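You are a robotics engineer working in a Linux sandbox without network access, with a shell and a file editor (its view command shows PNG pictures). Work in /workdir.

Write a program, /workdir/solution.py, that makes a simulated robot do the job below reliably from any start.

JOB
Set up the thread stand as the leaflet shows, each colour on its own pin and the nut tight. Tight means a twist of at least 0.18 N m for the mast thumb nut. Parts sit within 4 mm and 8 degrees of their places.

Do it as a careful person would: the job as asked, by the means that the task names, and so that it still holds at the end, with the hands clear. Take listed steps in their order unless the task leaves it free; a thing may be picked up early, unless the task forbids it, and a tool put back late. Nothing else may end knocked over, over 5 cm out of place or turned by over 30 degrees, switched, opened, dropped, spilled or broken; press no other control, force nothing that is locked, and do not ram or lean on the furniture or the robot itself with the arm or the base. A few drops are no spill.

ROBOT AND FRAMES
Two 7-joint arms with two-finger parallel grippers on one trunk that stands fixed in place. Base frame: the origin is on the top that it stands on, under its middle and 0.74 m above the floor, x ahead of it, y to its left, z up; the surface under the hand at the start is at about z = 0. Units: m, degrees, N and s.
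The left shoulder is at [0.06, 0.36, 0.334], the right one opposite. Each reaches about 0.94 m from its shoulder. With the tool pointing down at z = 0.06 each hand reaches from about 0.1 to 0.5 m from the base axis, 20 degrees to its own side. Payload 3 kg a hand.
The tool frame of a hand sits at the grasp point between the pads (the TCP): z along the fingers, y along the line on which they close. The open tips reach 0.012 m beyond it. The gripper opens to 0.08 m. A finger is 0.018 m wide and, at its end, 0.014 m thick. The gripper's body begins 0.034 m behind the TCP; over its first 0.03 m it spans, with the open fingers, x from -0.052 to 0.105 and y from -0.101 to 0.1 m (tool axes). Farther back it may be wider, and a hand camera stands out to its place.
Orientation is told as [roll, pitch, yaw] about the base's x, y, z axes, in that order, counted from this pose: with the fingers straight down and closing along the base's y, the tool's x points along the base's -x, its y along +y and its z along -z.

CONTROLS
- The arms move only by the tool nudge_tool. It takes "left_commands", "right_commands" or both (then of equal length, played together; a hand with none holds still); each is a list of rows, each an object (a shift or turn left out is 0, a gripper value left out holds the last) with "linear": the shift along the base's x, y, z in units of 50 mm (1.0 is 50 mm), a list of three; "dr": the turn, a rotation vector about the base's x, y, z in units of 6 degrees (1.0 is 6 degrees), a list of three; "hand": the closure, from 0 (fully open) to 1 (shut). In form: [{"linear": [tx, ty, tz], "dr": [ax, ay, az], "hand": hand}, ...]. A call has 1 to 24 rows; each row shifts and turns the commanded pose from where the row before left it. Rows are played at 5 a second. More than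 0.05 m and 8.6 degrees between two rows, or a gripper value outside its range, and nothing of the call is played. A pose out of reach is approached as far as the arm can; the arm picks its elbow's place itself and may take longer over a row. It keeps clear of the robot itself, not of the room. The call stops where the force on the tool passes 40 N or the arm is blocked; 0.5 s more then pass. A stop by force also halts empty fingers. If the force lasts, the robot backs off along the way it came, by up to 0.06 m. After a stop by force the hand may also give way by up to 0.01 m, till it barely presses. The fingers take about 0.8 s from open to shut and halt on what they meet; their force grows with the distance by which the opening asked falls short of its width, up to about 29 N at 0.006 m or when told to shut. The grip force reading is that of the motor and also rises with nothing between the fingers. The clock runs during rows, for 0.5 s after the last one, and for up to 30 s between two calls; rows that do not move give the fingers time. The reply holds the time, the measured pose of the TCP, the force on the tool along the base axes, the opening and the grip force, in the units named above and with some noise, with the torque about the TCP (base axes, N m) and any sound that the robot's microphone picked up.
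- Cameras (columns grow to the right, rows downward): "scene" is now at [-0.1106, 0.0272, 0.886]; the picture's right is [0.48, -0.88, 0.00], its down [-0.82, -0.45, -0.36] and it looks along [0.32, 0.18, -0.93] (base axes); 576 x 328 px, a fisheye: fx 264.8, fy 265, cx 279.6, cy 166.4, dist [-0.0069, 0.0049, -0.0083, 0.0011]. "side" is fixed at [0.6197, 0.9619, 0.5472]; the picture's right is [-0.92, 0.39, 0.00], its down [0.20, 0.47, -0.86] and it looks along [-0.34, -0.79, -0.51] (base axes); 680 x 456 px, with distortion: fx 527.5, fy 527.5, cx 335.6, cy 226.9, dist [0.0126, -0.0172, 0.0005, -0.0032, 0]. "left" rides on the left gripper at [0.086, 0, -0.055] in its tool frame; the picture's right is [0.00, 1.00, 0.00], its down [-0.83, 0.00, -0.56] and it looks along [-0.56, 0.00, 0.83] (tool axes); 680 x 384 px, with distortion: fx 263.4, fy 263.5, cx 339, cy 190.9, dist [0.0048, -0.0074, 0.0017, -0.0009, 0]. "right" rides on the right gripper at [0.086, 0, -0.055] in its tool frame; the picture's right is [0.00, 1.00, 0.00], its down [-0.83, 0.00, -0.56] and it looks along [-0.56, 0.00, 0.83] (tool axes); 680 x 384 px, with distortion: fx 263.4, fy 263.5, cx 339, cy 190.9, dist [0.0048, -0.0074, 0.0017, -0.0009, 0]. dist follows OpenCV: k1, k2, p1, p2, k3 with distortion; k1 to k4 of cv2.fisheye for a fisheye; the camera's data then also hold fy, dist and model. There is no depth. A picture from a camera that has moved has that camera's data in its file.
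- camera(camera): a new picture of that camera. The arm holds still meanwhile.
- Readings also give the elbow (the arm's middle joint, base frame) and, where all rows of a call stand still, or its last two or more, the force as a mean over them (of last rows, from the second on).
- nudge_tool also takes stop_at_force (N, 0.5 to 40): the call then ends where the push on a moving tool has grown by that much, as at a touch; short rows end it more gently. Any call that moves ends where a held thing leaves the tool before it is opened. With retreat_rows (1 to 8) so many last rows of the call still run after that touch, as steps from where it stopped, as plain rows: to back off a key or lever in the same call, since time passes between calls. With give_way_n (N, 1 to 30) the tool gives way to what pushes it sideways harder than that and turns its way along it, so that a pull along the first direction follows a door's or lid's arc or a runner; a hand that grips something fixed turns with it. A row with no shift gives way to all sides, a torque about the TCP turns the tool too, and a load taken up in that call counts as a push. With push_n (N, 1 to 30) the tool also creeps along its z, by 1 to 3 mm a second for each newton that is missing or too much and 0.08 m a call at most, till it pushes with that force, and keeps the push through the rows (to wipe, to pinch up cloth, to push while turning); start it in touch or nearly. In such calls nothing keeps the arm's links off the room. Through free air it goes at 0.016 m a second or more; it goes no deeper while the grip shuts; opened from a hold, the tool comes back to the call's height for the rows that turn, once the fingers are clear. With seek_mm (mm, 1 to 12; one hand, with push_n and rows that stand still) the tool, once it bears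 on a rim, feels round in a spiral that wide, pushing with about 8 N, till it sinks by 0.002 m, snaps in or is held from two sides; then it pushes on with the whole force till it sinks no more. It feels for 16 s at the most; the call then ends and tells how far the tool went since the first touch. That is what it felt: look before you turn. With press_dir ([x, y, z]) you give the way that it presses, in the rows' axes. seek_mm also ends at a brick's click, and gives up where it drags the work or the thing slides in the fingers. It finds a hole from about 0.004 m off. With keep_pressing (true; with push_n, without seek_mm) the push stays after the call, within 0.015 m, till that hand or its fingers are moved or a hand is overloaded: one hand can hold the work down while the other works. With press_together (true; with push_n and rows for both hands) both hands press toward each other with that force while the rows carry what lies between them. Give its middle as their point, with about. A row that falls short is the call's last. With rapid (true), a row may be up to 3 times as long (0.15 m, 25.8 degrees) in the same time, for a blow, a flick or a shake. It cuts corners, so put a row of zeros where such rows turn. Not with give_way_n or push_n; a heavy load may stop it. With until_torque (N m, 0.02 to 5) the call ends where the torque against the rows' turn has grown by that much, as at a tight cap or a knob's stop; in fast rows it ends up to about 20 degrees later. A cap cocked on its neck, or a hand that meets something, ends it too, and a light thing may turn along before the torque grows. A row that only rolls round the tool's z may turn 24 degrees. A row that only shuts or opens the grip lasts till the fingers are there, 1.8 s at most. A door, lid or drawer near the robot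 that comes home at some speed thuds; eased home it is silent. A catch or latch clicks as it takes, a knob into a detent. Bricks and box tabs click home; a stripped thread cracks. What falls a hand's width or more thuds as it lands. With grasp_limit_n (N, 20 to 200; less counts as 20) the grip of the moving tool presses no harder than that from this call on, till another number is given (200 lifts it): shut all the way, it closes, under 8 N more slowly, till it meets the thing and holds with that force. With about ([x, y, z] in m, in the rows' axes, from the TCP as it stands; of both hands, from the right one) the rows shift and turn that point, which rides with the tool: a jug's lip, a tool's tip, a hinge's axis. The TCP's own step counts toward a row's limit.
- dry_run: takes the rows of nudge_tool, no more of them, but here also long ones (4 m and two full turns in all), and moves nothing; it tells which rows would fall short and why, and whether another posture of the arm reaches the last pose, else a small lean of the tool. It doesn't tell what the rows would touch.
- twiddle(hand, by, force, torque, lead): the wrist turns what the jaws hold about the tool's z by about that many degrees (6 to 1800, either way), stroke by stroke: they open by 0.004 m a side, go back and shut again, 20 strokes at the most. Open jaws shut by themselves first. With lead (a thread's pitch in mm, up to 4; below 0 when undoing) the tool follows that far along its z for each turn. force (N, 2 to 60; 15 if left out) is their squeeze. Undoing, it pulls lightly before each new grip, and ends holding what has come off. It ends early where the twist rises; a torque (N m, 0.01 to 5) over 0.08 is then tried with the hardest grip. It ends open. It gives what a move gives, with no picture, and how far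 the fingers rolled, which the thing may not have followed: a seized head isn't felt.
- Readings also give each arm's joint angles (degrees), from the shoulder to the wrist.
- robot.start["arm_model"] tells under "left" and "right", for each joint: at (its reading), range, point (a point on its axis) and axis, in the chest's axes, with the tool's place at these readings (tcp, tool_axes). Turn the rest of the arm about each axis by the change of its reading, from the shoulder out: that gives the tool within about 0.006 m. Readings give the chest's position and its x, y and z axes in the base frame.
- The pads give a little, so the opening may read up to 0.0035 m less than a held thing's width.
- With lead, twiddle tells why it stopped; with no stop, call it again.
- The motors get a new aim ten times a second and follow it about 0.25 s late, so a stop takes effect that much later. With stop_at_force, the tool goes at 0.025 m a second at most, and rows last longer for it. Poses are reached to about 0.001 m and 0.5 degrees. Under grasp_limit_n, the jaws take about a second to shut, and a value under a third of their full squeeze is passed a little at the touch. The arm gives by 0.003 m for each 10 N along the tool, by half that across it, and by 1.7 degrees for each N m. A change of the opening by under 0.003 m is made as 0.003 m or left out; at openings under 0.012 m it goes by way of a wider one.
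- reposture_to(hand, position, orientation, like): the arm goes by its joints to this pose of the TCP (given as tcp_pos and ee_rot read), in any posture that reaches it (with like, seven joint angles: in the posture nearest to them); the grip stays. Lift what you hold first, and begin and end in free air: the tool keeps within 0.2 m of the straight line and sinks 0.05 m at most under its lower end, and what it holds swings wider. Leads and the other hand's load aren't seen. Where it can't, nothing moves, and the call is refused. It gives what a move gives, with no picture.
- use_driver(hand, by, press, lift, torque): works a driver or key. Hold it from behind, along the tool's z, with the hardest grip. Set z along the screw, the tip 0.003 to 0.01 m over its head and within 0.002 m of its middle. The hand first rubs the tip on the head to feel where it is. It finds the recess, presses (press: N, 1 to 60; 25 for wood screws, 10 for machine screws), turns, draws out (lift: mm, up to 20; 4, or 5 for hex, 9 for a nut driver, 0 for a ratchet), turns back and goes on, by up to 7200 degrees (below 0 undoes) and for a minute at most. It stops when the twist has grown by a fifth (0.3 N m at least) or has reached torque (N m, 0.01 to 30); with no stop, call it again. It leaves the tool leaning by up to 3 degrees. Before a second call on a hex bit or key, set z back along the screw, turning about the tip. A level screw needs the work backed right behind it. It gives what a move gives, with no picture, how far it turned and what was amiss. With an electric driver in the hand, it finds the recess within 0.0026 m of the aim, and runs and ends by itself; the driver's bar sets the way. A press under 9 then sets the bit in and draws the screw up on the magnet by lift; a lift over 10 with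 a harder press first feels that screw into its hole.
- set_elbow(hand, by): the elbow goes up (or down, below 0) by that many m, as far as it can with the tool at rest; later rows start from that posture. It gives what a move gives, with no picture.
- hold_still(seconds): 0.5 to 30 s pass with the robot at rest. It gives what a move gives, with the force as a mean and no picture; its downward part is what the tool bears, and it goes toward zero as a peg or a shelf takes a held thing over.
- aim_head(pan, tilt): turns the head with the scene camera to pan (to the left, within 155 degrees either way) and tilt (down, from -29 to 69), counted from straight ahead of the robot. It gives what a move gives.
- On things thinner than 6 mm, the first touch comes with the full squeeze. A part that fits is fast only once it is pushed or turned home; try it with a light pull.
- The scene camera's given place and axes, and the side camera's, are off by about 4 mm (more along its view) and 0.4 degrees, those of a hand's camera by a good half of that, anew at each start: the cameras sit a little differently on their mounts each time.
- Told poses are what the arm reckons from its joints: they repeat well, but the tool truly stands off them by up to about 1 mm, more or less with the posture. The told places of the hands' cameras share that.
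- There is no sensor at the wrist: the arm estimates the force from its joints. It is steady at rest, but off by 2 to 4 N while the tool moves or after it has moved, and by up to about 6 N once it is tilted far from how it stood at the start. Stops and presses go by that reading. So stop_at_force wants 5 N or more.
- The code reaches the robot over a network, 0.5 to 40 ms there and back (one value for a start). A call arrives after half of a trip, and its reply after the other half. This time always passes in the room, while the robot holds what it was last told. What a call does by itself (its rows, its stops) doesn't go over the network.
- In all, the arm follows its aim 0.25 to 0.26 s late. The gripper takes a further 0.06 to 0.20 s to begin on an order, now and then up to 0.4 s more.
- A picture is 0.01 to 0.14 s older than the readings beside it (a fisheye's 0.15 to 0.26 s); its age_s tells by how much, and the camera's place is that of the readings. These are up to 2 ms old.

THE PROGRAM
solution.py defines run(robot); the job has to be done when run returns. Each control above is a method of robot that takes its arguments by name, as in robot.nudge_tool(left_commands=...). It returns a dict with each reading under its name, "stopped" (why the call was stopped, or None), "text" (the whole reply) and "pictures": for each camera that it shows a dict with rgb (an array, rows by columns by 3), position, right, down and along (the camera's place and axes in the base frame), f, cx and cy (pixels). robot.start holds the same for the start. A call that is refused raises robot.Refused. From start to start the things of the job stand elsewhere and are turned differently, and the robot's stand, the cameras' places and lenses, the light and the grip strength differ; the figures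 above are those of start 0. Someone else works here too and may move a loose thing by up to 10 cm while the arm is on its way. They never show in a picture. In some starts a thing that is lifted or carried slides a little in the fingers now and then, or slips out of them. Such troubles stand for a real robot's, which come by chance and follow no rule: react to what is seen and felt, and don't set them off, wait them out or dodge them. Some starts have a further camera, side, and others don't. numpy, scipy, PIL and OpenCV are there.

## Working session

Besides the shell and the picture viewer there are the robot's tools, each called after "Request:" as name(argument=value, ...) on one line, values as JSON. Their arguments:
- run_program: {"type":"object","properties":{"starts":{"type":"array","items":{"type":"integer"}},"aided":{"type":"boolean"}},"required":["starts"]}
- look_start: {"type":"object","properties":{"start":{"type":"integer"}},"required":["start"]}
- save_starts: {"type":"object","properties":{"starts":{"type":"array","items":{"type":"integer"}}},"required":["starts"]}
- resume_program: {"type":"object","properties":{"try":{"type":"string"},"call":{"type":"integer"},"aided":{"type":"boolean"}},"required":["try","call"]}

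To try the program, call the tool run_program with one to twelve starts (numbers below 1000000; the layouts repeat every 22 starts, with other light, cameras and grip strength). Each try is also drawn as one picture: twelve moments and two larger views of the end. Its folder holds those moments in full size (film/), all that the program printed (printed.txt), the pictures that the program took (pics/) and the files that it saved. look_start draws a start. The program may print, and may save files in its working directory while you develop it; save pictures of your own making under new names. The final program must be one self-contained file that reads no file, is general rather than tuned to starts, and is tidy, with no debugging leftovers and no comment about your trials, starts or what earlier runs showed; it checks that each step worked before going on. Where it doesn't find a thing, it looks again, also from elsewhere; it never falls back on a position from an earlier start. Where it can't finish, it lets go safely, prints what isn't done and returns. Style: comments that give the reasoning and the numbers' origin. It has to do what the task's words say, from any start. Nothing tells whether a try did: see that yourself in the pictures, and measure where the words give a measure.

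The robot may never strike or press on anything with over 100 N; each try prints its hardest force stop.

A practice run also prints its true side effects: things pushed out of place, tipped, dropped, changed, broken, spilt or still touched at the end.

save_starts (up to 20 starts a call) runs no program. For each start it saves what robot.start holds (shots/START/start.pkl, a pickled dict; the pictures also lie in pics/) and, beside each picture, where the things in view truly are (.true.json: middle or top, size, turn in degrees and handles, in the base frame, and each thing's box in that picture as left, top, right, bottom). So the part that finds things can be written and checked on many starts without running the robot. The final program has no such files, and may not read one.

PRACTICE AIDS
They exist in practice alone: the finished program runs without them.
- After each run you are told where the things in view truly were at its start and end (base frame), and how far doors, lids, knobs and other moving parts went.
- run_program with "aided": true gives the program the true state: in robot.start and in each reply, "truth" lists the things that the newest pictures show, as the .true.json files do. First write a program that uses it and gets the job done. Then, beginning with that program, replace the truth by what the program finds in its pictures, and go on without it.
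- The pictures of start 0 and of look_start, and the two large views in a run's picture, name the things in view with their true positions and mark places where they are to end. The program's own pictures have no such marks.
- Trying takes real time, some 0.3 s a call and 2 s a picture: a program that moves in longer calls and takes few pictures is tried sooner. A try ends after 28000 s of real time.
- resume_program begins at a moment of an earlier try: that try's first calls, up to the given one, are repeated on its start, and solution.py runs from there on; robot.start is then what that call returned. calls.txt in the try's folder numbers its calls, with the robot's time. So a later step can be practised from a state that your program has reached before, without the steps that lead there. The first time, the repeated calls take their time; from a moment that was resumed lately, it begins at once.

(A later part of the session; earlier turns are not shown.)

```bash
cd /workdir; ls dev dev/src; wc -l dev/src/*.py; cat /tmp/f1.txt | tail -30
```

```text
dev:
base.py
blind1.py
build.py
dbg.py
ed.py
fake.py
key.sh
kin.py
lib.py
lint.py
mont.py
off0.pkl
par.pkl
par2.pkl
room.py
s1.py
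s2.py
s3.py
s4.py
shapefit.py
src
t1.py
t10.py
t11.py
t12.py
t13.py
t14.py
t15.py
t2.py
t3.py
t4.py
t5.py
t6.py
t7.py
t8.py
t9.py
tools.py

dev/src:
1_geom.py
2_shapes.py
3_vision.py
4_search.py
5_arm.py
6_room.py
7_grips.py
8_rig.py
9a_watch.py
9b_job.py
   139 dev/src/1_geom.py
   180 dev/src/2_shapes.py
   249 dev/src/3_vision.py
   151 dev/src/4_search.py
   129 dev/src/5_arm.py
   250 dev/src/6_room.py
   153 dev/src/7_grips.py
   175 dev/src/8_rig.py
   228 dev/src/9a_watch.py
   367 dev/src/9b_job.py
  2021 total
   NOWAY nut [ 318.3 -434.2   12.8] tilt 89.6 yaw -93.2 rel mast [-164.7  -89.2]
3  padR3.8 padL4.7 padL8.0/20 padR9.9/45 holR1.8 holR2.5 holR3.5/10 holR6.7/10 masR3.5 conL4.2 conL4.6 conR6.0 conR6.3 guiL5.6/20 spaR4.2/10 guiL7.6/20 nutR3.2 | swings 147 calls 416 92s
   Once more: the right arm finds no way there.
   Once more: the right arm finds no way there.
   Once more: the right arm finds no way there.
   Elsewhere: the right arm finds no way there.
   Elsewhere: the right arm finds no way there.
   Elsewhere: the right arm finds no way there.
   Elsewhere: the right arm finds no way there.
   Elsewhere: the right arm finds no way there.
   Elsewhere: the right arm finds no way there.
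6  padR3.6 padL5.6 padL5.9/10 padL9.3/10 holR2.0 holR2.6/10 holR4.0/20 holR5.0/10 masR3.5 conL4.2 conL4.7 conR5.6 conL9.9/60 guiL5.3/20 spaR4.1/10 guiL7.6/20 nut*R6.7/84 nut*R7.9/45 nutR4.2 | swings 159 calls 445 94s
```

```bash
cd /workdir/dev; cat src/1_geom.py src/2_shapes.py
```

```text
"""Set up the thread stand as its leaflet shows.

The parts are known shapes. The hand cameras find them by matching those shapes
to the edges in the pictures; a model of the arms and of the workplace chooses
grips and paths that touch nothing else. Every part is looked at before it is
taken, in the hand before it is put on, and again after the hand has let go.

Lengths are in m and angles in rad, except in the drawings of the parts (mm)
and where a name or a comment says degrees. A pose is a 4 x 4 matrix.
"""
import re
from collections import Counter, namedtuple
from copy import copy

import cv2
import numpy as np
from scipy.optimize import linear_sum_assignment
from scipy.sparse.csgraph import dijkstra
from scipy.spatial.distance import cdist
from scipy.spatial.transform import Rotation

MM = 1e-3
DEG = np.pi / 180
UP = np.array([0.0, 0.0, 1.0])
HANDS = ('left', 'right')
TOOL_DOWN = np.diag([-1.0, 1.0, -1.0])  # the tool's axes at roll = pitch = yaw = 0


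# ------------------------------------------------------------------ geometry

def turn(vector):
    return Rotation.from_rotvec(vector).as_matrix()


def turn_of(matrix):
    return Rotation.from_matrix(matrix).as_rotvec()


def about_y(angle):
    return turn([0, angle, 0])


def about_z(angle):
    return turn([0, 0, angle])


def pose(place=(0, 0, 0), axes=np.eye(3)):
    result = np.eye(4)
    result[:3, :3], result[:3, 3] = axes, place
    return result


def shifted(frame, shift):
    return pose(frame[:3, 3] + shift, frame[:3, :3])


def inverse(frame):
    return pose(-frame[:3, 3] @ frame[:3, :3], frame[:3, :3].T)


def carry(frame, points):
    """Points given in a frame (or in each of a stack of frames), seen from outside it."""
    return points @ np.swapaxes(frame[..., :3, :3], -1, -2) + frame[..., None, :3, 3]


def between(first, second, share):
    swing = turn_of(second[:3, :3] @ first[:3, :3].T)
    return pose(first[:3, 3] + share * (second[:3, 3] - first[:3, 3]),
                turn(share * swing) @ first[:3, :3])


def distance(first, second):
    return np.linalg.norm(first[:3, 3] - second[:3, 3])


def angle_between(first, second):
    return np.arccos(np.clip(first @ second, -1, 1))


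def tilt(frame):
    return angle_between(frame[:3, 2], UP)


def heading(frame):
    return np.arctan2(frame[1, 0], frame[0, 0])


def unit(vectors):
    return vectors / (np.linalg.norm(vectors, axis=-1, keepdims=True) + 1e-12)


def ramp(value, low, high):
    return np.clip((value - low) / (high - low), 0, 1)


# A solid is a convex body: rows (n, d) of planes, with n . x + d < 0 inside. All
# have as many planes, so that one product tests points against many of them.
SIDES = 16
NO_SOLIDS = np.zeros((0, SIDES + 2, 4))


def frustum(r0, z0, r1, z1, at=(0, 0)):
    angles = np.arange(SIDES) * 2 * np.pi / SIDES
    inset = np.cos(np.pi / SIDES)  # inscribed, so that it never hides its own outline
    slope = inset * (r1 - r0) / (z1 - z0)
    normals = np.c_[np.cos(angles), np.sin(angles), np.full(SIDES, -slope)]
    sides = np.c_[normals, slope * z0 - inset * r0 - normals[:, :2] @ at] / np.hypot(1, slope)
    return np.r_[sides, [[0, 0, 1, -z1], [0, 0, -1, z0]]]


def box(low, high):
    planes = np.r_[np.c_[np.eye(3), -np.array(high)], np.c_[-np.eye(3), low]]
    return np.resize(planes, (SIDES + 2, 4))


def placed(solids, frame):
    return np.asarray(solids) @ inverse(frame)


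def plane_distances(points, solids):
    flat = solids.reshape(-1, 4)
    return (points @ flat[:, :3].T + flat[:, 3]).reshape(len(points), len(solids), SIDES + 2)


def inside(points, solids):
    return (plane_distances(points, solids).max(axis=2) <= 0).any(axis=1)


def hidden(points, eye, solids):
    """Which points have a solid between them and the eye."""
    near, far = plane_distances(points, solids), plane_distances(eye[None], solids)
    near = near + 0.3 * MM  # a point on a solid's surface is not inside it
    with np.errstate(divide='ignore', invalid='ignore'):
        crossing = near / (near - far)
    enters = np.where(far < near, crossing, 0).max(axis=2)
    leaves = np.where(far > near, crossing, 1).min(axis=2)
    return (enters < leaves).any(axis=1)


# -------------------------------------------------------------------- shapes

class Shape:
    """The drawing of a part, in mm, standing on z = 0 as it does on the stand.

    It gives the edges that a camera sees, solids that hide or block things,
    spots where the part shows its colour, and points that outline its bulk.
    """

    def __init__(self, name, colour):
        self.name, self.colour = name, colour
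        self.points, self.tangents = np.zeros((0, 3)), np.zeros((0, 3))
        self.spots, self.bulk = np.zeros((0, 3)), np.zeros((0, 3))
        self.rounds, self.solids = [], []

    @property
    def height(self):
        return self.bulk[:, 2].max()

    @property
    def radius(self):
        return np.hypot(*self.bulk[:, :2].T).max()

    @staticmethod
    def circle(radius, z, at=(0, 0), count=None):
        count = count or int(np.clip(radius * 1.6, 10, 36))
        angles = np.arange(count) * 2 * np.pi / count
        out = np.c_[np.cos(angles), np.sin(angles), np.zeros(count)]
        return (radius * out + [*at, z]) * MM, np.cross(UP, out)

    def add(self, points, tangents):
        self.points, self.tangents = np.r_[self.points, points], np.r_[self.tangents, tangents]
        return self

    def ring(self, radius, z, at=(0, 0)):
        return self.add(*self.circle(radius, z, at))

    def line(self, start, end):
        span = np.subtract(end, start)
        count = int(np.clip(np.linalg.norm(span) / 7, 5, 12))  # short edges tell where a long part ends
        shares = (np.arange(count)[:, None] + 1) / (count + 1)  # corners are blurred: left out
        return self.add((start + shares * span) * MM, np.tile(unit(span), (count, 1)))

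    @staticmethod
    def corners(half_x, half_y, z, at=(0, 0), degrees=0):
        flat = np.array([[1, 1, 0], [-1, 1, 0], [-1, -1, 0], [1, -1, 0]]) * [half_x, half_y, 0]
        return flat @ about_z(degrees * DEG).T + [*at, z]

    def oblong(self, *size, **where):
        corners = self.corners(*size, **where)
        for start, end in zip(corners, np.roll(corners, 1, axis=0)):
            self.line(start, end)
        return self

    def round(self, r0, z0, r1, z1, at=(0, 0), rims=(0, 1)):
        self.rounds.append(np.array([r0, z0, r1, z1, *at]) * MM)
        self.solids.append(frustum(r0 * MM, z0 * MM, r1 * MM, z1 * MM, np.array(at) * MM))
        for share in np.linspace(0, 1, 2 + int((z1 - z0) / 12)):
            radius = r0 + share * (r1 - r0)
            self.bulk = np.r_[self.bulk, self.circle(radius, z0 + share * (z1 - z0), at, 12)[0]]
        for rim in rims:
            self.ring(*((r0, z0), (r1, z1))[rim], at)
        return self

    def block(self, half_x, half_y, z0, z1, degrees=0, rims=(0, 1)):
        solid = box(np.array([-half_x, -half_y, z0]) * MM, np.array([half_x, half_y, z1]) * MM)
        self.solids.append(placed(solid, pose(axes=about_z(degrees * DEG))))
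        for z in np.linspace(z0, z1, 2 + int((z1 - z0) / 12)):
            for reach in np.linspace(half_x, 0, 1 + int(half_x / 12), endpoint=False):
                self.bulk = np.r_[self.bulk, self.corners(reach, half_y, z, degrees=degrees) * MM]
        if z1 - z0 > 10:
            for foot in self.corners(half_x, half_y, z0, degrees=degrees):
                self.line(foot, foot + [0, 0, z1 - z0])
        for rim in rims:
            self.oblong(half_x, half_y, (z0, z1)[rim], degrees=degrees)
        return self

    def paint(self, *circles):
        self.spots = np.concatenate([self.spots] + [self.circle(*c, count=8)[0] for c in circles])
        return self

    def squeezed(self, width):
        """The drawing of a soft round part that is narrowed to a width (m) along its y."""
        shape, scale = copy(self), np.array([1, width / 2 / self.radius, 1])
        shape.points, shape.tangents, shape.spots = self.points * scale, unit(self.tangents * scale), self.spots * scale
        shape.rounds, shape.solids = [], [solid / np.r_[scale, 1] for solid in self.solids]
        return shape

    def edges(self, eye):
        """Points and tangents of the creases, and of the round bodies' outlines from the eye."""
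        points, tangents = [self.points], [self.tangents]
        for r0, z0, r1, z1, x, y in self.rounds:
            level = r0 + (r1 - r0) * (eye[2] - z0) / (z1 - z0)  # the radius at the eye's height
            away = np.hypot(eye[0] - x, eye[1] - y)
            if abs(level) >= away or z1 - z0 < 8 * MM:
                continue
            count = int(np.clip((z1 - z0) / (5 * MM), 2, 14))
            shares = (np.arange(count)[:, None] + 1) / (count + 1)
            for side in (-1, 1):
                angle = np.arctan2(eye[1] - y, eye[0] - x) + side * np.arccos(level / away)
                out = np.array([np.cos(angle), np.sin(angle), 0])
                span = (r1 - r0) * out + (z1 - z0) * UP
                points.append(r0 * out + [x, y, z0] + shares * span)
                tangents.append(np.tile(unit(span), (count, 1)))
        return np.concatenate(points), np.concatenate(tangents)


# The sizes were measured on the parts, by fitting these drawings to close pictures.
PIN_PITCH, PIN_TOP, PLATE_TOP = 58, 90, 14
LABEL_X = -83  # the base's x runs from its FRONT label to its back


def draw_base():
    shape = Shape('base', 'red').oblong(13, 27, PLATE_TOP, at=(LABEL_X, 0))
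    shape.spots = np.concatenate([Shape.corners(9.5, y, PLATE_TOP, at=(LABEL_X, 0)) for y in (8, 22)]) * MM
    shape.solids.append(box([-0.099, -0.099, 0], [0.099, 0.099, 12.5 * MM]))
    shape.block(13.3, 13.3, PLATE_TOP, 44, degrees=45, rims=(0,))  # the mast's socket
    shape.oblong(13.3, 13.3, 45.8, degrees=45).oblong(7.25, 7.25, 42.7, degrees=45)
    for quarter in range(4):
        axes = about_z(quarter * np.pi / 2)
        shape.line(axes @ [99.3, -69, 13], axes @ [99.3, 69, 13])
        points, tangents = Shape.circle(30.3, 13, (69, 69), 20)
        shape.add(points[1:5] @ axes.T, tangents[1:5] @ axes.T)
        shape.round(3, PLATE_TOP, 3, PIN_TOP - 2, (axes @ [PIN_PITCH, PIN_PITCH, 0])[:2], rims=())
    return shape


def draw_mast():
    shape = Shape('mast', None).block(6.8, 6.8, 0, 176.3).block(4.9, 4.9, 176.3, 203.3, rims=(1,))
    return shape.round(2.9, 203.3, 2.9, 220, rims=())


def draw_arm():
    shape = Shape('guide arm', 'dark').block(93.5, 9.9, 0, 6.2, rims=(1,)).oblong(5.3, 5.3, 6.2)
    for x in (-82, 82):  # the eyelets
        shape.ring(6.1, 6.5, (x, 0)).ring(2.7, 6.5, (x, 0))
    return shape.paint((5, 6.2, (-60, 0)), (5, 6.2, (60, 0)))


BASE, MAST, ARM = draw_base(), draw_mast(), draw_arm()
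PAD = Shape('pad', 'dark').round(29, 0, 29, 10).ring(3.8, 10).ring(3.8, 0).paint((20, 10), (20, 0))
HOLDER = (Shape('holder', 'blue').round(20.9, 0, 15, 50).ring(3.1, 50).ring(3.1, 0)
          .paint((9, 50), (18, 25), (12, 0)))
CONE = (Shape('cone', 'pale').round(27.8, 0, 26.4, 11, rims=(0,)).round(30.8, 11, 22.5, 99)
        .round(22.5, 99, 14.5, 104, rims=(1,)).round(14.5, 104, 13, 118, rims=(1,))
        .ring(10, 118).paint((11.5, 118), (13.8, 111)))
SPACER = (Shape('spacer', 'pale').round(12, 0, 12, 18).ring(7.4, 18).ring(7.4, 0)
          .paint((9.7, 18), (12, 9), (9.7, 0)))
NUT = (Shape('nut', 'red').round(7.8, 0, 7.8, 6, rims=(0,)).round(12.5, 6, 12.5, 16.6, rims=(0,))
       .ring(11.7, 17.1).ring(3.1, 17.1).ring(3.1, 0).paint((8, 17.1), (12.5, 11), (10, 6)))
# The wooden socket in which the mast is kept; it is fixed to the workplace.
RACK = Shape("mast's rest", None).block(13.5, 13.5, 0, 30)
BIN = Shape('bin', None).block(155, 99, 0, 80)


class Part:
    def __init__(self, shape, frame):
        self.shape, self.pose = shape, frame
        self.score = 0.0  # how well the last pictures bore it out
        self.tints = []  # a cone's thread, as each picture showed it

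    @property
    def middle(self):
        return self.pose[:3, 3] + self.pose[:3, 2] * self.shape.height / 2

    def solids(self):
        return placed(self.shape.solids, self.pose)


def solids_of(parts):
    return np.concatenate([NO_SOLIDS] + [part.solids() for part in parts])


def finger_solids(gap):
    """In the tool's frame: 14 mm thick at the tips, 26 mm at the palm; 1 mm is added round them."""
    finger = box([-0.011, gap / 2 - MM, -0.06], [0.011, 0.1, 0.013])
    finger[6] = np.array([0, 1, 0.26, -gap / 2 - 0.0185]) / np.hypot(1, 0.26)
    return np.array([finger, finger * [1, -1, 1, 1]])
```

```bash
cd /workdir/dev; cat src/3_vision.py src/4_search.py
```

```text
# -------------------------------------------------------------------- vision

BINS = 8  # directions of an edge that the search tells apart


class Camera:
    """A hand camera. It sits a few mm off its told place; that offset is fitted on the base."""

    def __init__(self):
        self.offset = np.zeros(6)
        self.maps, self.gains = None, None


class View:
    """A picture from a hand camera, freed of its distortion."""

    def __init__(self, picture, camera, tool, gap):
        self.camera, self.tool = camera, tool
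        self.focal = np.array([picture['f'], picture.get('fy', picture['f'])])
        self.centre = np.array([picture['cx'], picture['cy']])
        self.size = np.array(picture['rgb'].shape[1::-1])
        if camera.maps is None:
            lens = np.array([[self.focal[0], 0, self.centre[0]], [0, self.focal[1], self.centre[1]], [0, 0, 1]])
            model = cv2.fisheye if 'fisheye' in picture.get('model', '') else cv2
            camera.maps = model.initUndistortRectifyMap(
                lens, np.array(picture.get('dist', [0.0] * 5)), np.eye(3), lens,
                tuple(map(int, self.size)), cv2.CV_32FC1)
        flat = cv2.remap(picture['rgb'].astype(np.float32), *camera.maps, cv2.INTER_CUBIC,
                         borderMode=cv2.BORDER_REPLICATE)
        if camera.gains is None:  # the first picture is mostly grey table: that gives the colour cast
            colours = flat[::4, ::4].reshape(-1, 3)
            low, high = np.percentile(colours.sum(axis=1), (50, 90))
            grey = np.median(colours[(colours.sum(axis=1) >= low) & (colours.sum(axis=1) <= high)], axis=0)
            camera.gains = grey.mean() / grey
        self.image = np.maximum(cv2.GaussianBlur(flat, (0, 0), 0.6), 0) * camera.gains
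        self.grain = np.median(np.linalg.norm(self.image[::3, 1:] - self.image[::3, :-1], axis=2))
        self.light = np.percentile(self.image[::4, ::4].mean(axis=2), 80)  # about the table's level
        axes = turn(turn_of(np.c_[picture['right'], picture['down'], picture['along']]))
        self.told = pose(picture['position'], axes)
        self.screens = placed(finger_solids(gap), tool)  # what rides with the camera and blocks its view
        self.layers = None

    @property
    def pose(self):
        return self.told @ pose(self.camera.offset[:3], turn(self.camera.offset[3:]))

    def clear_step(self, colours):
        """The change of colour over one pixel that is surely an edge, not grain or shading."""
        return 1 + 1.5 * self.grain + 0.025 * np.linalg.norm(colours, axis=-1)

    def pixels(self, local):
        return local[..., :2] / np.maximum(local[..., 2:], 1e-3) * self.focal + self.centre

    def inside(self, pixels):
        return ((pixels > 6) & (pixels < self.size - 7)).all(axis=-1)

    def sees(self, points, solids):
        frame = self.pose
        seen = self.inside(self.pixels(carry(inverse(frame), points)))
        if seen.any():
            seen[seen] = ~hidden(points[seen], frame[:3, 3], np.r_[solids, self.screens])
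        return seen

    def colours(self, points):
        pixels = np.round(self.pixels(carry(inverse(self.pose), points))).astype(int)
        return self.image[pixels[:, 1], pixels[:, 0]]

    def outline(self, part):
        """The part's edges that it does not hide itself: their points, and normals in the picture."""
        frame = self.pose
        eye = carry(inverse(part.pose), frame[None, :3, 3])[0]
        points, tangents = part.shape.edges(eye)
        shown = ~hidden(points, eye, np.array(part.shape.solids))
        to_camera = inverse(frame) @ part.pose
        local, ahead = carry(to_camera, points[shown]), tangents[shown] @ to_camera[:3, :3].T
        along = unit(ahead[:, :2] * local[:, 2:] - local[:, :2] * ahead[:, 2:])
        return carry(frame, local), np.c_[along[:, 1], -along[:, 0]]

    def find_edges(self, pixels, normals, reach):
        """For each point, the offset along its normal of the likeliest edge, and how clear that is."""
        steps = np.arange(-reach - 1, reach + 1.01, 0.5)
        tangents = normals[:, ::-1] * [-1, 1]
        lines = pixels[:, None] + steps[:, None] * normals[:, None]
        rows = [cv2.remap(self.image, (lines + side * tangents[:, None]).astype(np.float32), None,
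                          cv2.INTER_LINEAR, borderMode=cv2.BORDER_REPLICATE) for side in (-1, 0, 1)]
        profile = sum(rows) / 3
        slope = np.linalg.norm(profile[:, 2:] - profile[:, :-2], axis=2)
        askew = np.linalg.norm(rows[2] - rows[0], axis=2)[:, 2:-2] / 2  # an edge that crosses ours
        before, here, after = slope[:, :-2], slope[:, 1:-1], slope[:, 2:]
        clear = (here - askew) / self.clear_step(profile[:, 2:-2])
        clear = np.maximum(clear, 0) * ((here >= after) & (here > before))
        steps = steps[2:-2]
        best = (np.sqrt(clear) * np.exp(-(steps / reach) ** 2)).argmax(axis=1)
        pick = np.arange(len(best)), best
        bend = np.minimum((before - 2 * here + after)[pick], -1e-6)
        offsets = steps[best] + np.clip(0.25 * (before - after)[pick] / bend, -0.5, 0.5)
        return offsets, ramp(clear[pick], 0.25, 1)

    def search_layers(self):
        """Maps of the edges in each direction, followed by maps of the parts' colours."""
        if self.layers is None:
            image = cv2.GaussianBlur(self.image, (0, 0), 0.6)
            dy, dx = np.gradient(image, axis=(0, 1))
            bright = self.clear_step(image)
            xx, xy, yy = (dx * dx).sum(2), (dx * dy).sum(2), (dy * dy).sum(2)
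            slopes = [np.sqrt(np.maximum(c * c * xx + 2 * c * s * xy + s * s * yy, 0)) / bright
                      for c, s in zip(np.cos(np.arange(BINS) * np.pi / BINS), np.sin(np.arange(BINS) * np.pi / BINS))]
            layers = []
            for index, slope in enumerate(slopes):
                edge = ramp(slope - 1.2 * slopes[index - BINS // 2], 0.2, 1).astype(np.float32)
                edge = cv2.GaussianBlur(edge, (0, 0), 0.7)
                layers.append(edge - 0.5 * cv2.blur(edge, (15, 15)))  # clutter matches anything
            layers += [likeness(image, colour, self.light) for colour in COLOURS]
            self.layers = np.array(layers, np.float16)
        return self.layers


COLOURS = ('red', 'blue', 'dark', 'pale')


def likeness(rgb, colour, light):
    """0 to 1. Ratios are used, with room for casts of 15 %; light is the bright table's level."""
    red, green, blue = np.moveaxis(rgb, -1, 0)
    if colour == 'red':  # wood has red - green = green - blue
        return ramp((red - 2 * green + blue) / (red + green + 20), 0.06, 0.16) * ramp(red / (green + 5), 1.1, 1.3)
    if colour == 'blue':
        return ramp((blue - (red + green) / 2) / (blue + 20), 0.12, 0.25)
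    grey = ramp((rgb.max(axis=-1) - rgb.min(axis=-1)) / (rgb.max(axis=-1) + 30), 0.42, 0.28)
    level = rgb.mean(axis=-1) / light
    return grey * (ramp(level, 0.95, 0.7) if colour == 'dark' else ramp(level, 0.25, 0.45))


def slide(view, part, reach, step):
    """Scores of the part's match at level shifts of up to reach from its place."""
    layers, to_camera = view.search_layers(), inverse(view.pose)
    line = np.arange(-reach, reach + step / 2, step)
    shifts = np.stack(np.meshgrid(line, line, [0]), axis=-1).reshape(-1, 3)
    moves = (shifts @ to_camera[:3, :3].T).astype(np.float32)

    def read(points, layer, moves):
        local = carry(to_camera, points).astype(np.float32)[:, None] + moves
        depth = np.maximum(local[..., 2], 1e-3)
        u, v = (local[..., k] / depth * np.float32(view.focal[k]) + np.float32(view.centre[k] + 0.5) for k in (0, 1))
        inside = (u > 3) & (v > 3) & (u < view.size[0] - 3) & (v < view.size[1] - 3)
        index = (layer * view.size[1] + v.astype(int)) * view.size[0] + u.astype(int)
        values = layers.ravel()[index * inside] * inside
        return values.sum(axis=0, dtype=float) / np.maximum(inside.sum(axis=0), 0.7 * len(points))

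    scores = np.ones(len(shifts))
    if part.shape.colour:
        spots = carry(part.pose, part.shape.spots)
        spots = spots[~hidden(spots, view.pose[:3, 3], part.solids())]
        if len(spots):
            scores = ramp(read(spots, BINS + COLOURS.index(part.shape.colour), moves), 0.2, 0.7)
    likely = scores > 0.5
    if likely.any():
        points, normals = view.outline(part)
        bins = np.round(np.arctan2(normals[:, 1], normals[:, 0]) / np.pi * BINS).astype(int) % BINS
        every = 1 + len(points) // 90
        scores[likely] *= read(points[::every], bins[::every, None], moves[likely])
    return shifts, scores * likely


def matches(part, view, reach, solids):
    """Seen edge points of the part, their normals, offsets to the picture's edges, and clearness."""
    points, normals = view.outline(part)
    seen = view.sees(points, solids)
    points, normals = points[seen], normals[seen]
    if len(points) == 0:
        return points, normals, np.zeros(0), np.zeros(0), 0.0
    pixels = view.pixels(carry(inverse(view.pose), points))
    return (points, normals, *view.find_edges(pixels, normals, reach), seen.mean())


def in_the_way(part, view, others):
    """The solids of those other parts that may hide some of this one."""
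    eye = view.pose[:3, 3]

    def cone_of(thing):
        line = thing.middle - eye
        size = np.hypot(thing.shape.radius, thing.shape.height / 2) * 1.2
        return unit(line), np.arcsin(min(1, size / np.linalg.norm(line)))

    line, width = cone_of(part)
    cones = [(other, *cone_of(other)) for other in others if other is not part]
    return solids_of([other for other, to, wide in cones if angle_between(line, to) < width + wide])


def fit(part, views, others, spread, reaches=(4, 3, 2, 2), prior=None, camera=None):
    """Move the part (and a camera's offset, if one is given) till its edges lie on the pictures'.

    spread holds how far the part may stray from the prior pose: three shifts
    and three turns, in the base's axes or, after a matrix, in that one's.
    """
    prior = part.pose.copy() if prior is None else prior
    axes = np.kron(np.eye(2), spread[0] if len(spread) == 2 else np.eye(3))
    stiff = np.zeros((13, 13))
    stiff[:6, :6] = axes / np.array(spread[1] if len(spread) == 2 else spread) ** 2 @ axes.T
    stiff[6:12, 6:12] = np.diag(1 / np.repeat([3 * MM, 0.3 * DEG], 3) ** 2)  # the told error of a mount
    # Round edges make a part seem up to 0.3 mm larger or smaller; that must not pass for a change of distance.
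    stiff[12, 12] = (max(part.shape.radius, part.shape.height / 2) / (0.3 * MM)) ** 2
    screens = [in_the_way(part, view, others) for view in views]
    for reach in reaches:
        rows, errors, weights = [np.zeros((0, 13))], [np.zeros(0)], [np.zeros(0)]
        for view, solids in zip(views, screens):
            points, normals, offsets, clear, _ = matches(part, view, reach, solids)
            frame = view.pose
            local = carry(inverse(frame), points)
            pull = normals * view.focal / local[:, 2:]
            pull = np.c_[pull, -(pull * local[:, :2]).sum(axis=1) / local[:, 2]]  # pixels for each m
            outer = pull @ frame[:3, :3].T
            mount = -np.c_[pull, np.cross(local, pull)] * (view.camera is camera)
            swell = (outer * (points - part.middle)).sum(axis=1)
            rows.append(np.c_[outer, np.cross(points - part.pose[:3, 3], outer), mount, swell])
            errors.append(offsets)
            # Errors of about 0.3 px are shared along an edge: a view counts as 25 points at most.
            weights.append(clear / 0.3 ** 2 / max(1, clear.sum() / 25))
        rows, errors, weights = map(np.concatenate, (rows, errors, weights))
        strayed = np.r_[part.pose[:3, 3] - prior[:3, 3], turn_of(part.pose[:3, :3] @ prior[:3, :3].T),
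                        camera.offset if camera else np.zeros(6), 0]
        step = np.zeros(13)
        for scale in reach * np.array([0.6, 0.35, 0.25, 0.2, 0.2]):
            robust = rows.T * (weights / (1 + ((errors - rows @ step) / scale) ** 2))
            step = np.linalg.solve(robust @ rows + stiff, robust @ errors - stiff @ strayed)
        part.pose = pose(part.pose[:3, 3] + step[:3], turn(step[3:6]) @ part.pose[:3, :3])
        if camera:
            camera.offset = camera.offset + step[6:12]


def support(part, views, others, slack=0.8):
    """The share of the part's visible edges that the pictures confirm within slack pixels,
    lowered where its colour is wrong; and how much of it they show, in whole views."""
    scores, shares, tints = [], [], []
    for view in views:
        solids = in_the_way(part, view, others)
        _, _, offsets, clear, share = matches(part, view, 2, solids)
        if share < 0.15:
            continue
        scores.append(np.mean(clear * ramp(abs(offsets), 1.5 * slack, 0.5 * slack)))
        shares.append(share)
        if part.shape.colour:
            spots = carry(part.pose, part.shape.spots)
            spots = spots[view.sees(spots, np.r_[solids, part.solids()])]
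            tints.extend(likeness(view.colours(spots), part.shape.colour, view.light))
    if not scores:
        return 0.0, 0.0
    return np.average(scores, weights=shares) * (ramp(np.mean(tints), 0.1, 0.6) if tints else 1), sum(shares)


# -------------------------------------------------------------------- search

TILE = 0.09  # the table is searched in squares; a part looks much the same within one
TABLE = (0.02, 0.62, -0.72, 0.78)  # x and y ranges in which the arms can get at a part
BOARD_TOP, SLAT_TOP = 8 * MM, 15 * MM  # most parts are laid out on two boards, the guide arms on slats
SAG = MM  # the arms reckon everything about this much too high
# How far a fit may shift and turn a part.
RESTING = [0.02, 0.02, 0.005, 8 * DEG, 8 * DEG, 10 * DEG]
STANDING = [0.02, 0.02, 0.5 * MM, 0.1 * DEG, 0.1 * DEG, 10 * DEG]
LEVEL = [0.02, 0.02, MM, 0.3 * DEG, 0.3 * DEG, 10 * DEG]
SQUARE = [0.02, 0.02, 0.5 * MM, 0.1 * DEG, 0.1 * DEG, 0.1 * DEG]
FOUND, SURE = 0.42, 0.65  # a part's support is 0.5 to 0.95; clutter reaches 0.3, rarely 0.6
# The tilts, in degrees, of a part that has fallen over (tipped by its taper), and of one that leans on something.
FALLEN = {HOLDER: (97, 180), CONE: (95, 180), MAST: (90,), SPACER: (90,), NUT: (90, 180)}
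LEANING = {PAD: (15, 30, 45, 60, 80), HOLDER: (25, 55, 75, 115), CONE: (20, 60, 80, 110), SPACER: (30, 60),
           MAST: (20, 50, 65, 80, 100, 115), ARM: (8, 18, 30, 45, 60), NUT: (30, 60, 120, 150)}


def resting_poses(shape, tilts):
    """The part at these tilts and facing every way, on z = 0 and with its colour over the origin."""
    step = {BASE: 4, ARM: 3, MAST: 3, CONE: 10}.get(shape, 15)  # degrees, for a miss of 3 mm at its ends
    ways = []
    for angle in tilts:
        span = 360 if angle % 180 or shape is BASE else 180 if shape is ARM else 1
        ways += [about_z(yaw * DEG) @ about_y(angle * DEG) for yaw in range(0, span, step)]
    middle = shape.spots.mean(axis=0) if shape is BASE else UP * shape.height / 2
    return [pose([*-(axes @ middle)[:2], -(shape.bulk @ axes[2]).min()], axes) for axes in ways]


def candidates(shape, ways, view, area, world):
    """The best places of each tile by the coarse search in one view, as (score, pose)."""
    found, eye = [], view.pose[:3, 3]
    layers = view.search_layers()
    for x in np.arange(area[0] + TILE / 2, area[1] + TILE / 2, TILE):
        for y in np.arange(area[2] + TILE / 2, area[3] + TILE / 2, TILE):
            low = {BASE: 0, ARM: 12 * MM}.get(shape, 5 * MM)  # near enough to the table, the boards and the plate
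            for level in [low] + [level for level in world.levels([x, y], TILE / 2) if level > 0.02]:
                corners = np.r_[Shape.corners(TILE / 2, TILE / 2, level, (x, y)), [[x, y, level]]]
                pixels = view.pixels(carry(inverse(view.pose), corners))
                if (not view.inside(pixels).any() or np.hypot(x - eye[0], y - eye[1]) > 1.4 * (eye[2] - level)
                        or inside(corners, world.fixtures).all()):
                    continue
                if shape.colour in ('red', 'blue'):  # rare colours: most tiles can be passed over
                    near, far = np.clip([pixels.min(axis=0) - 30, pixels.max(axis=0) + 30], 0, 9999).astype(int)
                    if layers[BINS + COLOURS.index(shape.colour), near[1]:far[1], near[0]:far[0]].max(initial=0) < 0.5:
                        continue
                best = []
                for way in ways:
                    part = Part(shape, shifted(way, [x, y, level]))
                    shifts, scores = slide(view, part, TILE / 2, 3 * MM)
                    for _ in range(2):
                        peak = scores.argmax()
                        best.append((scores[peak], part.pose, shifts[peak]))
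                        scores[abs(shifts - shifts[peak]).max(axis=1) < 0.022] = 0
                best.sort(key=lambda entry: -entry[0])
                found += [(score, shifted(frame, shift)) for score, frame, shift in best[:4]]
    return sorted(found, key=lambda entry: -entry[0])


def overlap(part, solids):
    """Whether a good share of the part would lie inside these solids."""
    core = 0.7 * part.shape.bulk + 0.3 * UP * part.shape.height / 2
    return part.shape is not BASE and inside(carry(part.pose, core), solids).mean() > 0.15


def lowest(part):
    return carry(part.pose, part.shape.bulk)[:, 2].min()


def levelled(frame):
    axis = frame[:3, 2] * np.sign(frame[2, 2])
    return pose(frame[:3, 3], turn(np.cross(axis, UP) / np.sinc(angle_between(axis, UP) / np.pi)) @ frame[:3, :3])


def best_fit(part, views, others, trials, reaches=(4, 3, 2, 2), slack=1.0, enough=2.0):
    """Fit from each (start pose, spread, bonus) and keep the best; returns its support."""
    best = None
    for start, spread, bonus in trials:
        part.pose = start
        fit(part, views, others, spread, reaches)
        score, shown = support(part, views, others, slack)
        if best is None or score + bonus > best[0]:
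            best = score + bonus, part.pose, score, shown
        if score > enough:
            break
    _, part.pose, part.score, shown = best
    return part.score, shown


def on_level(part, level, eye):
    """The part's pose, moved along the line of sight till it rests on that level."""
    sight = part.middle - eye
    return shifted(part.pose, sight / sight[2] * (level - lowest(part)))


def settle(part, views, others, world):
    """Fit a part that rests somewhere. A picture tells little about its distance, and a flat part's
    rims are easily mixed up into a false tilt; so it is preferred as standing level on a floor."""
    trials, eye = [(part.pose, RESTING, 0)], views[0].pose[:3, 3]
    levels = [level for level in world.levels(part.middle) if abs(level - lowest(part)) < 0.012]
    if part.shape is BASE:
        trials = [(part.pose, LEVEL, 0)]
    elif part.shape is MAST and part.pose[0, 0] + part.pose[2, 2] > 1.95:  # its rest holds it square to the table
        trials = [(pose([part.pose[0, 3] + ahead, part.pose[1, 3], BOARD_TOP + SAG]), SQUARE, 0) for ahead in (0, 3 * MM, -3 * MM)]
    elif abs(part.pose[2, 2]) > np.cos(25 * DEG):
        favour = max(0.08, 2.4 * MM / part.shape.radius)  # the smaller it is, the less its tilt shows
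        ends = [levelled(part.pose)]
        if part.shape is NUT:  # from straight above, it looks much the same on its head
            ends.append(ends[0] @ pose(UP * NUT.height, about_y(np.pi)))
        trials += [(on_level(Part(part.shape, end), level, eye), STANDING,
                    favour + 0.08 * min(0, end[2, 2]) - abs(level - lowest(part)) / 0.2) for end in ends for level in levels]
    else:
        trials += [(on_level(part, level, eye), RESTING, 0) for level in levels if abs(level - lowest(part)) > 3 * MM]
    return best_fit(part, views, others, trials, (6, 4, 3, 2), slack=1.5 if part.shape is BASE else 1)


def search(shape, count, views, others, world, area=TABLE, tilts=(0,)):
    """Up to count parts of a shape that are not among the others, best first."""
    ways, found, tried = resting_poses(shape, tilts), [], {view.camera: [] for view in views}
    taken = np.r_[world.fixtures, solids_of(others)]
    for view in views:
        budget = 2 * count + 2 + 2 * len(tilts)
        own = [view] + [other for other in views if other.camera is view.camera and other is not view]  # the arms differ by 2 mm
        for score, frame in candidates(shape, ways, view, area, world):
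            part = Part(shape, frame)
            if budget == 0 or score < 0.08:
                break
            if (overlap(part, np.r_[taken, solids_of([known for known in found if known.score > SURE])])
                    or any(distance(frame, old) < 5 * MM and abs(frame - old).max() < 0.05 for old in tried[view.camera])):
                continue
            budget -= 1
            tried[view.camera].append(frame)
            fit(part, [view], others, LEVEL, reaches=(6, 4, 3) if shape is BASE else (3,))
            score, shown = settle(part, own, others, world)
            rests = any(-7 * MM < lowest(part) - level < 0.02 for level in world.levels(part.middle, 0.05))
            if (score > FOUND and shown > min(1.15, 0.5 * len(own)) and rests and not overlap(part, taken)
                    and angle_between(part.pose[:3, 2], frame[:3, 2]) < 25 * DEG):
                found.append(part)
        found = distinct(found)
        if sum(part.score > SURE for part in found) >= count:
            break
    return found[:count]


def distinct(parts):
    """The parts, best first, without those that stand where a better one does."""
    kept = []
    for part in sorted(parts, key=lambda part: -part.score):
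        if not any(np.linalg.norm(part.middle - known.middle) < 0.018 or overlap(part, known.solids()) for known in kept):
            kept.append(part)
    return kept
```

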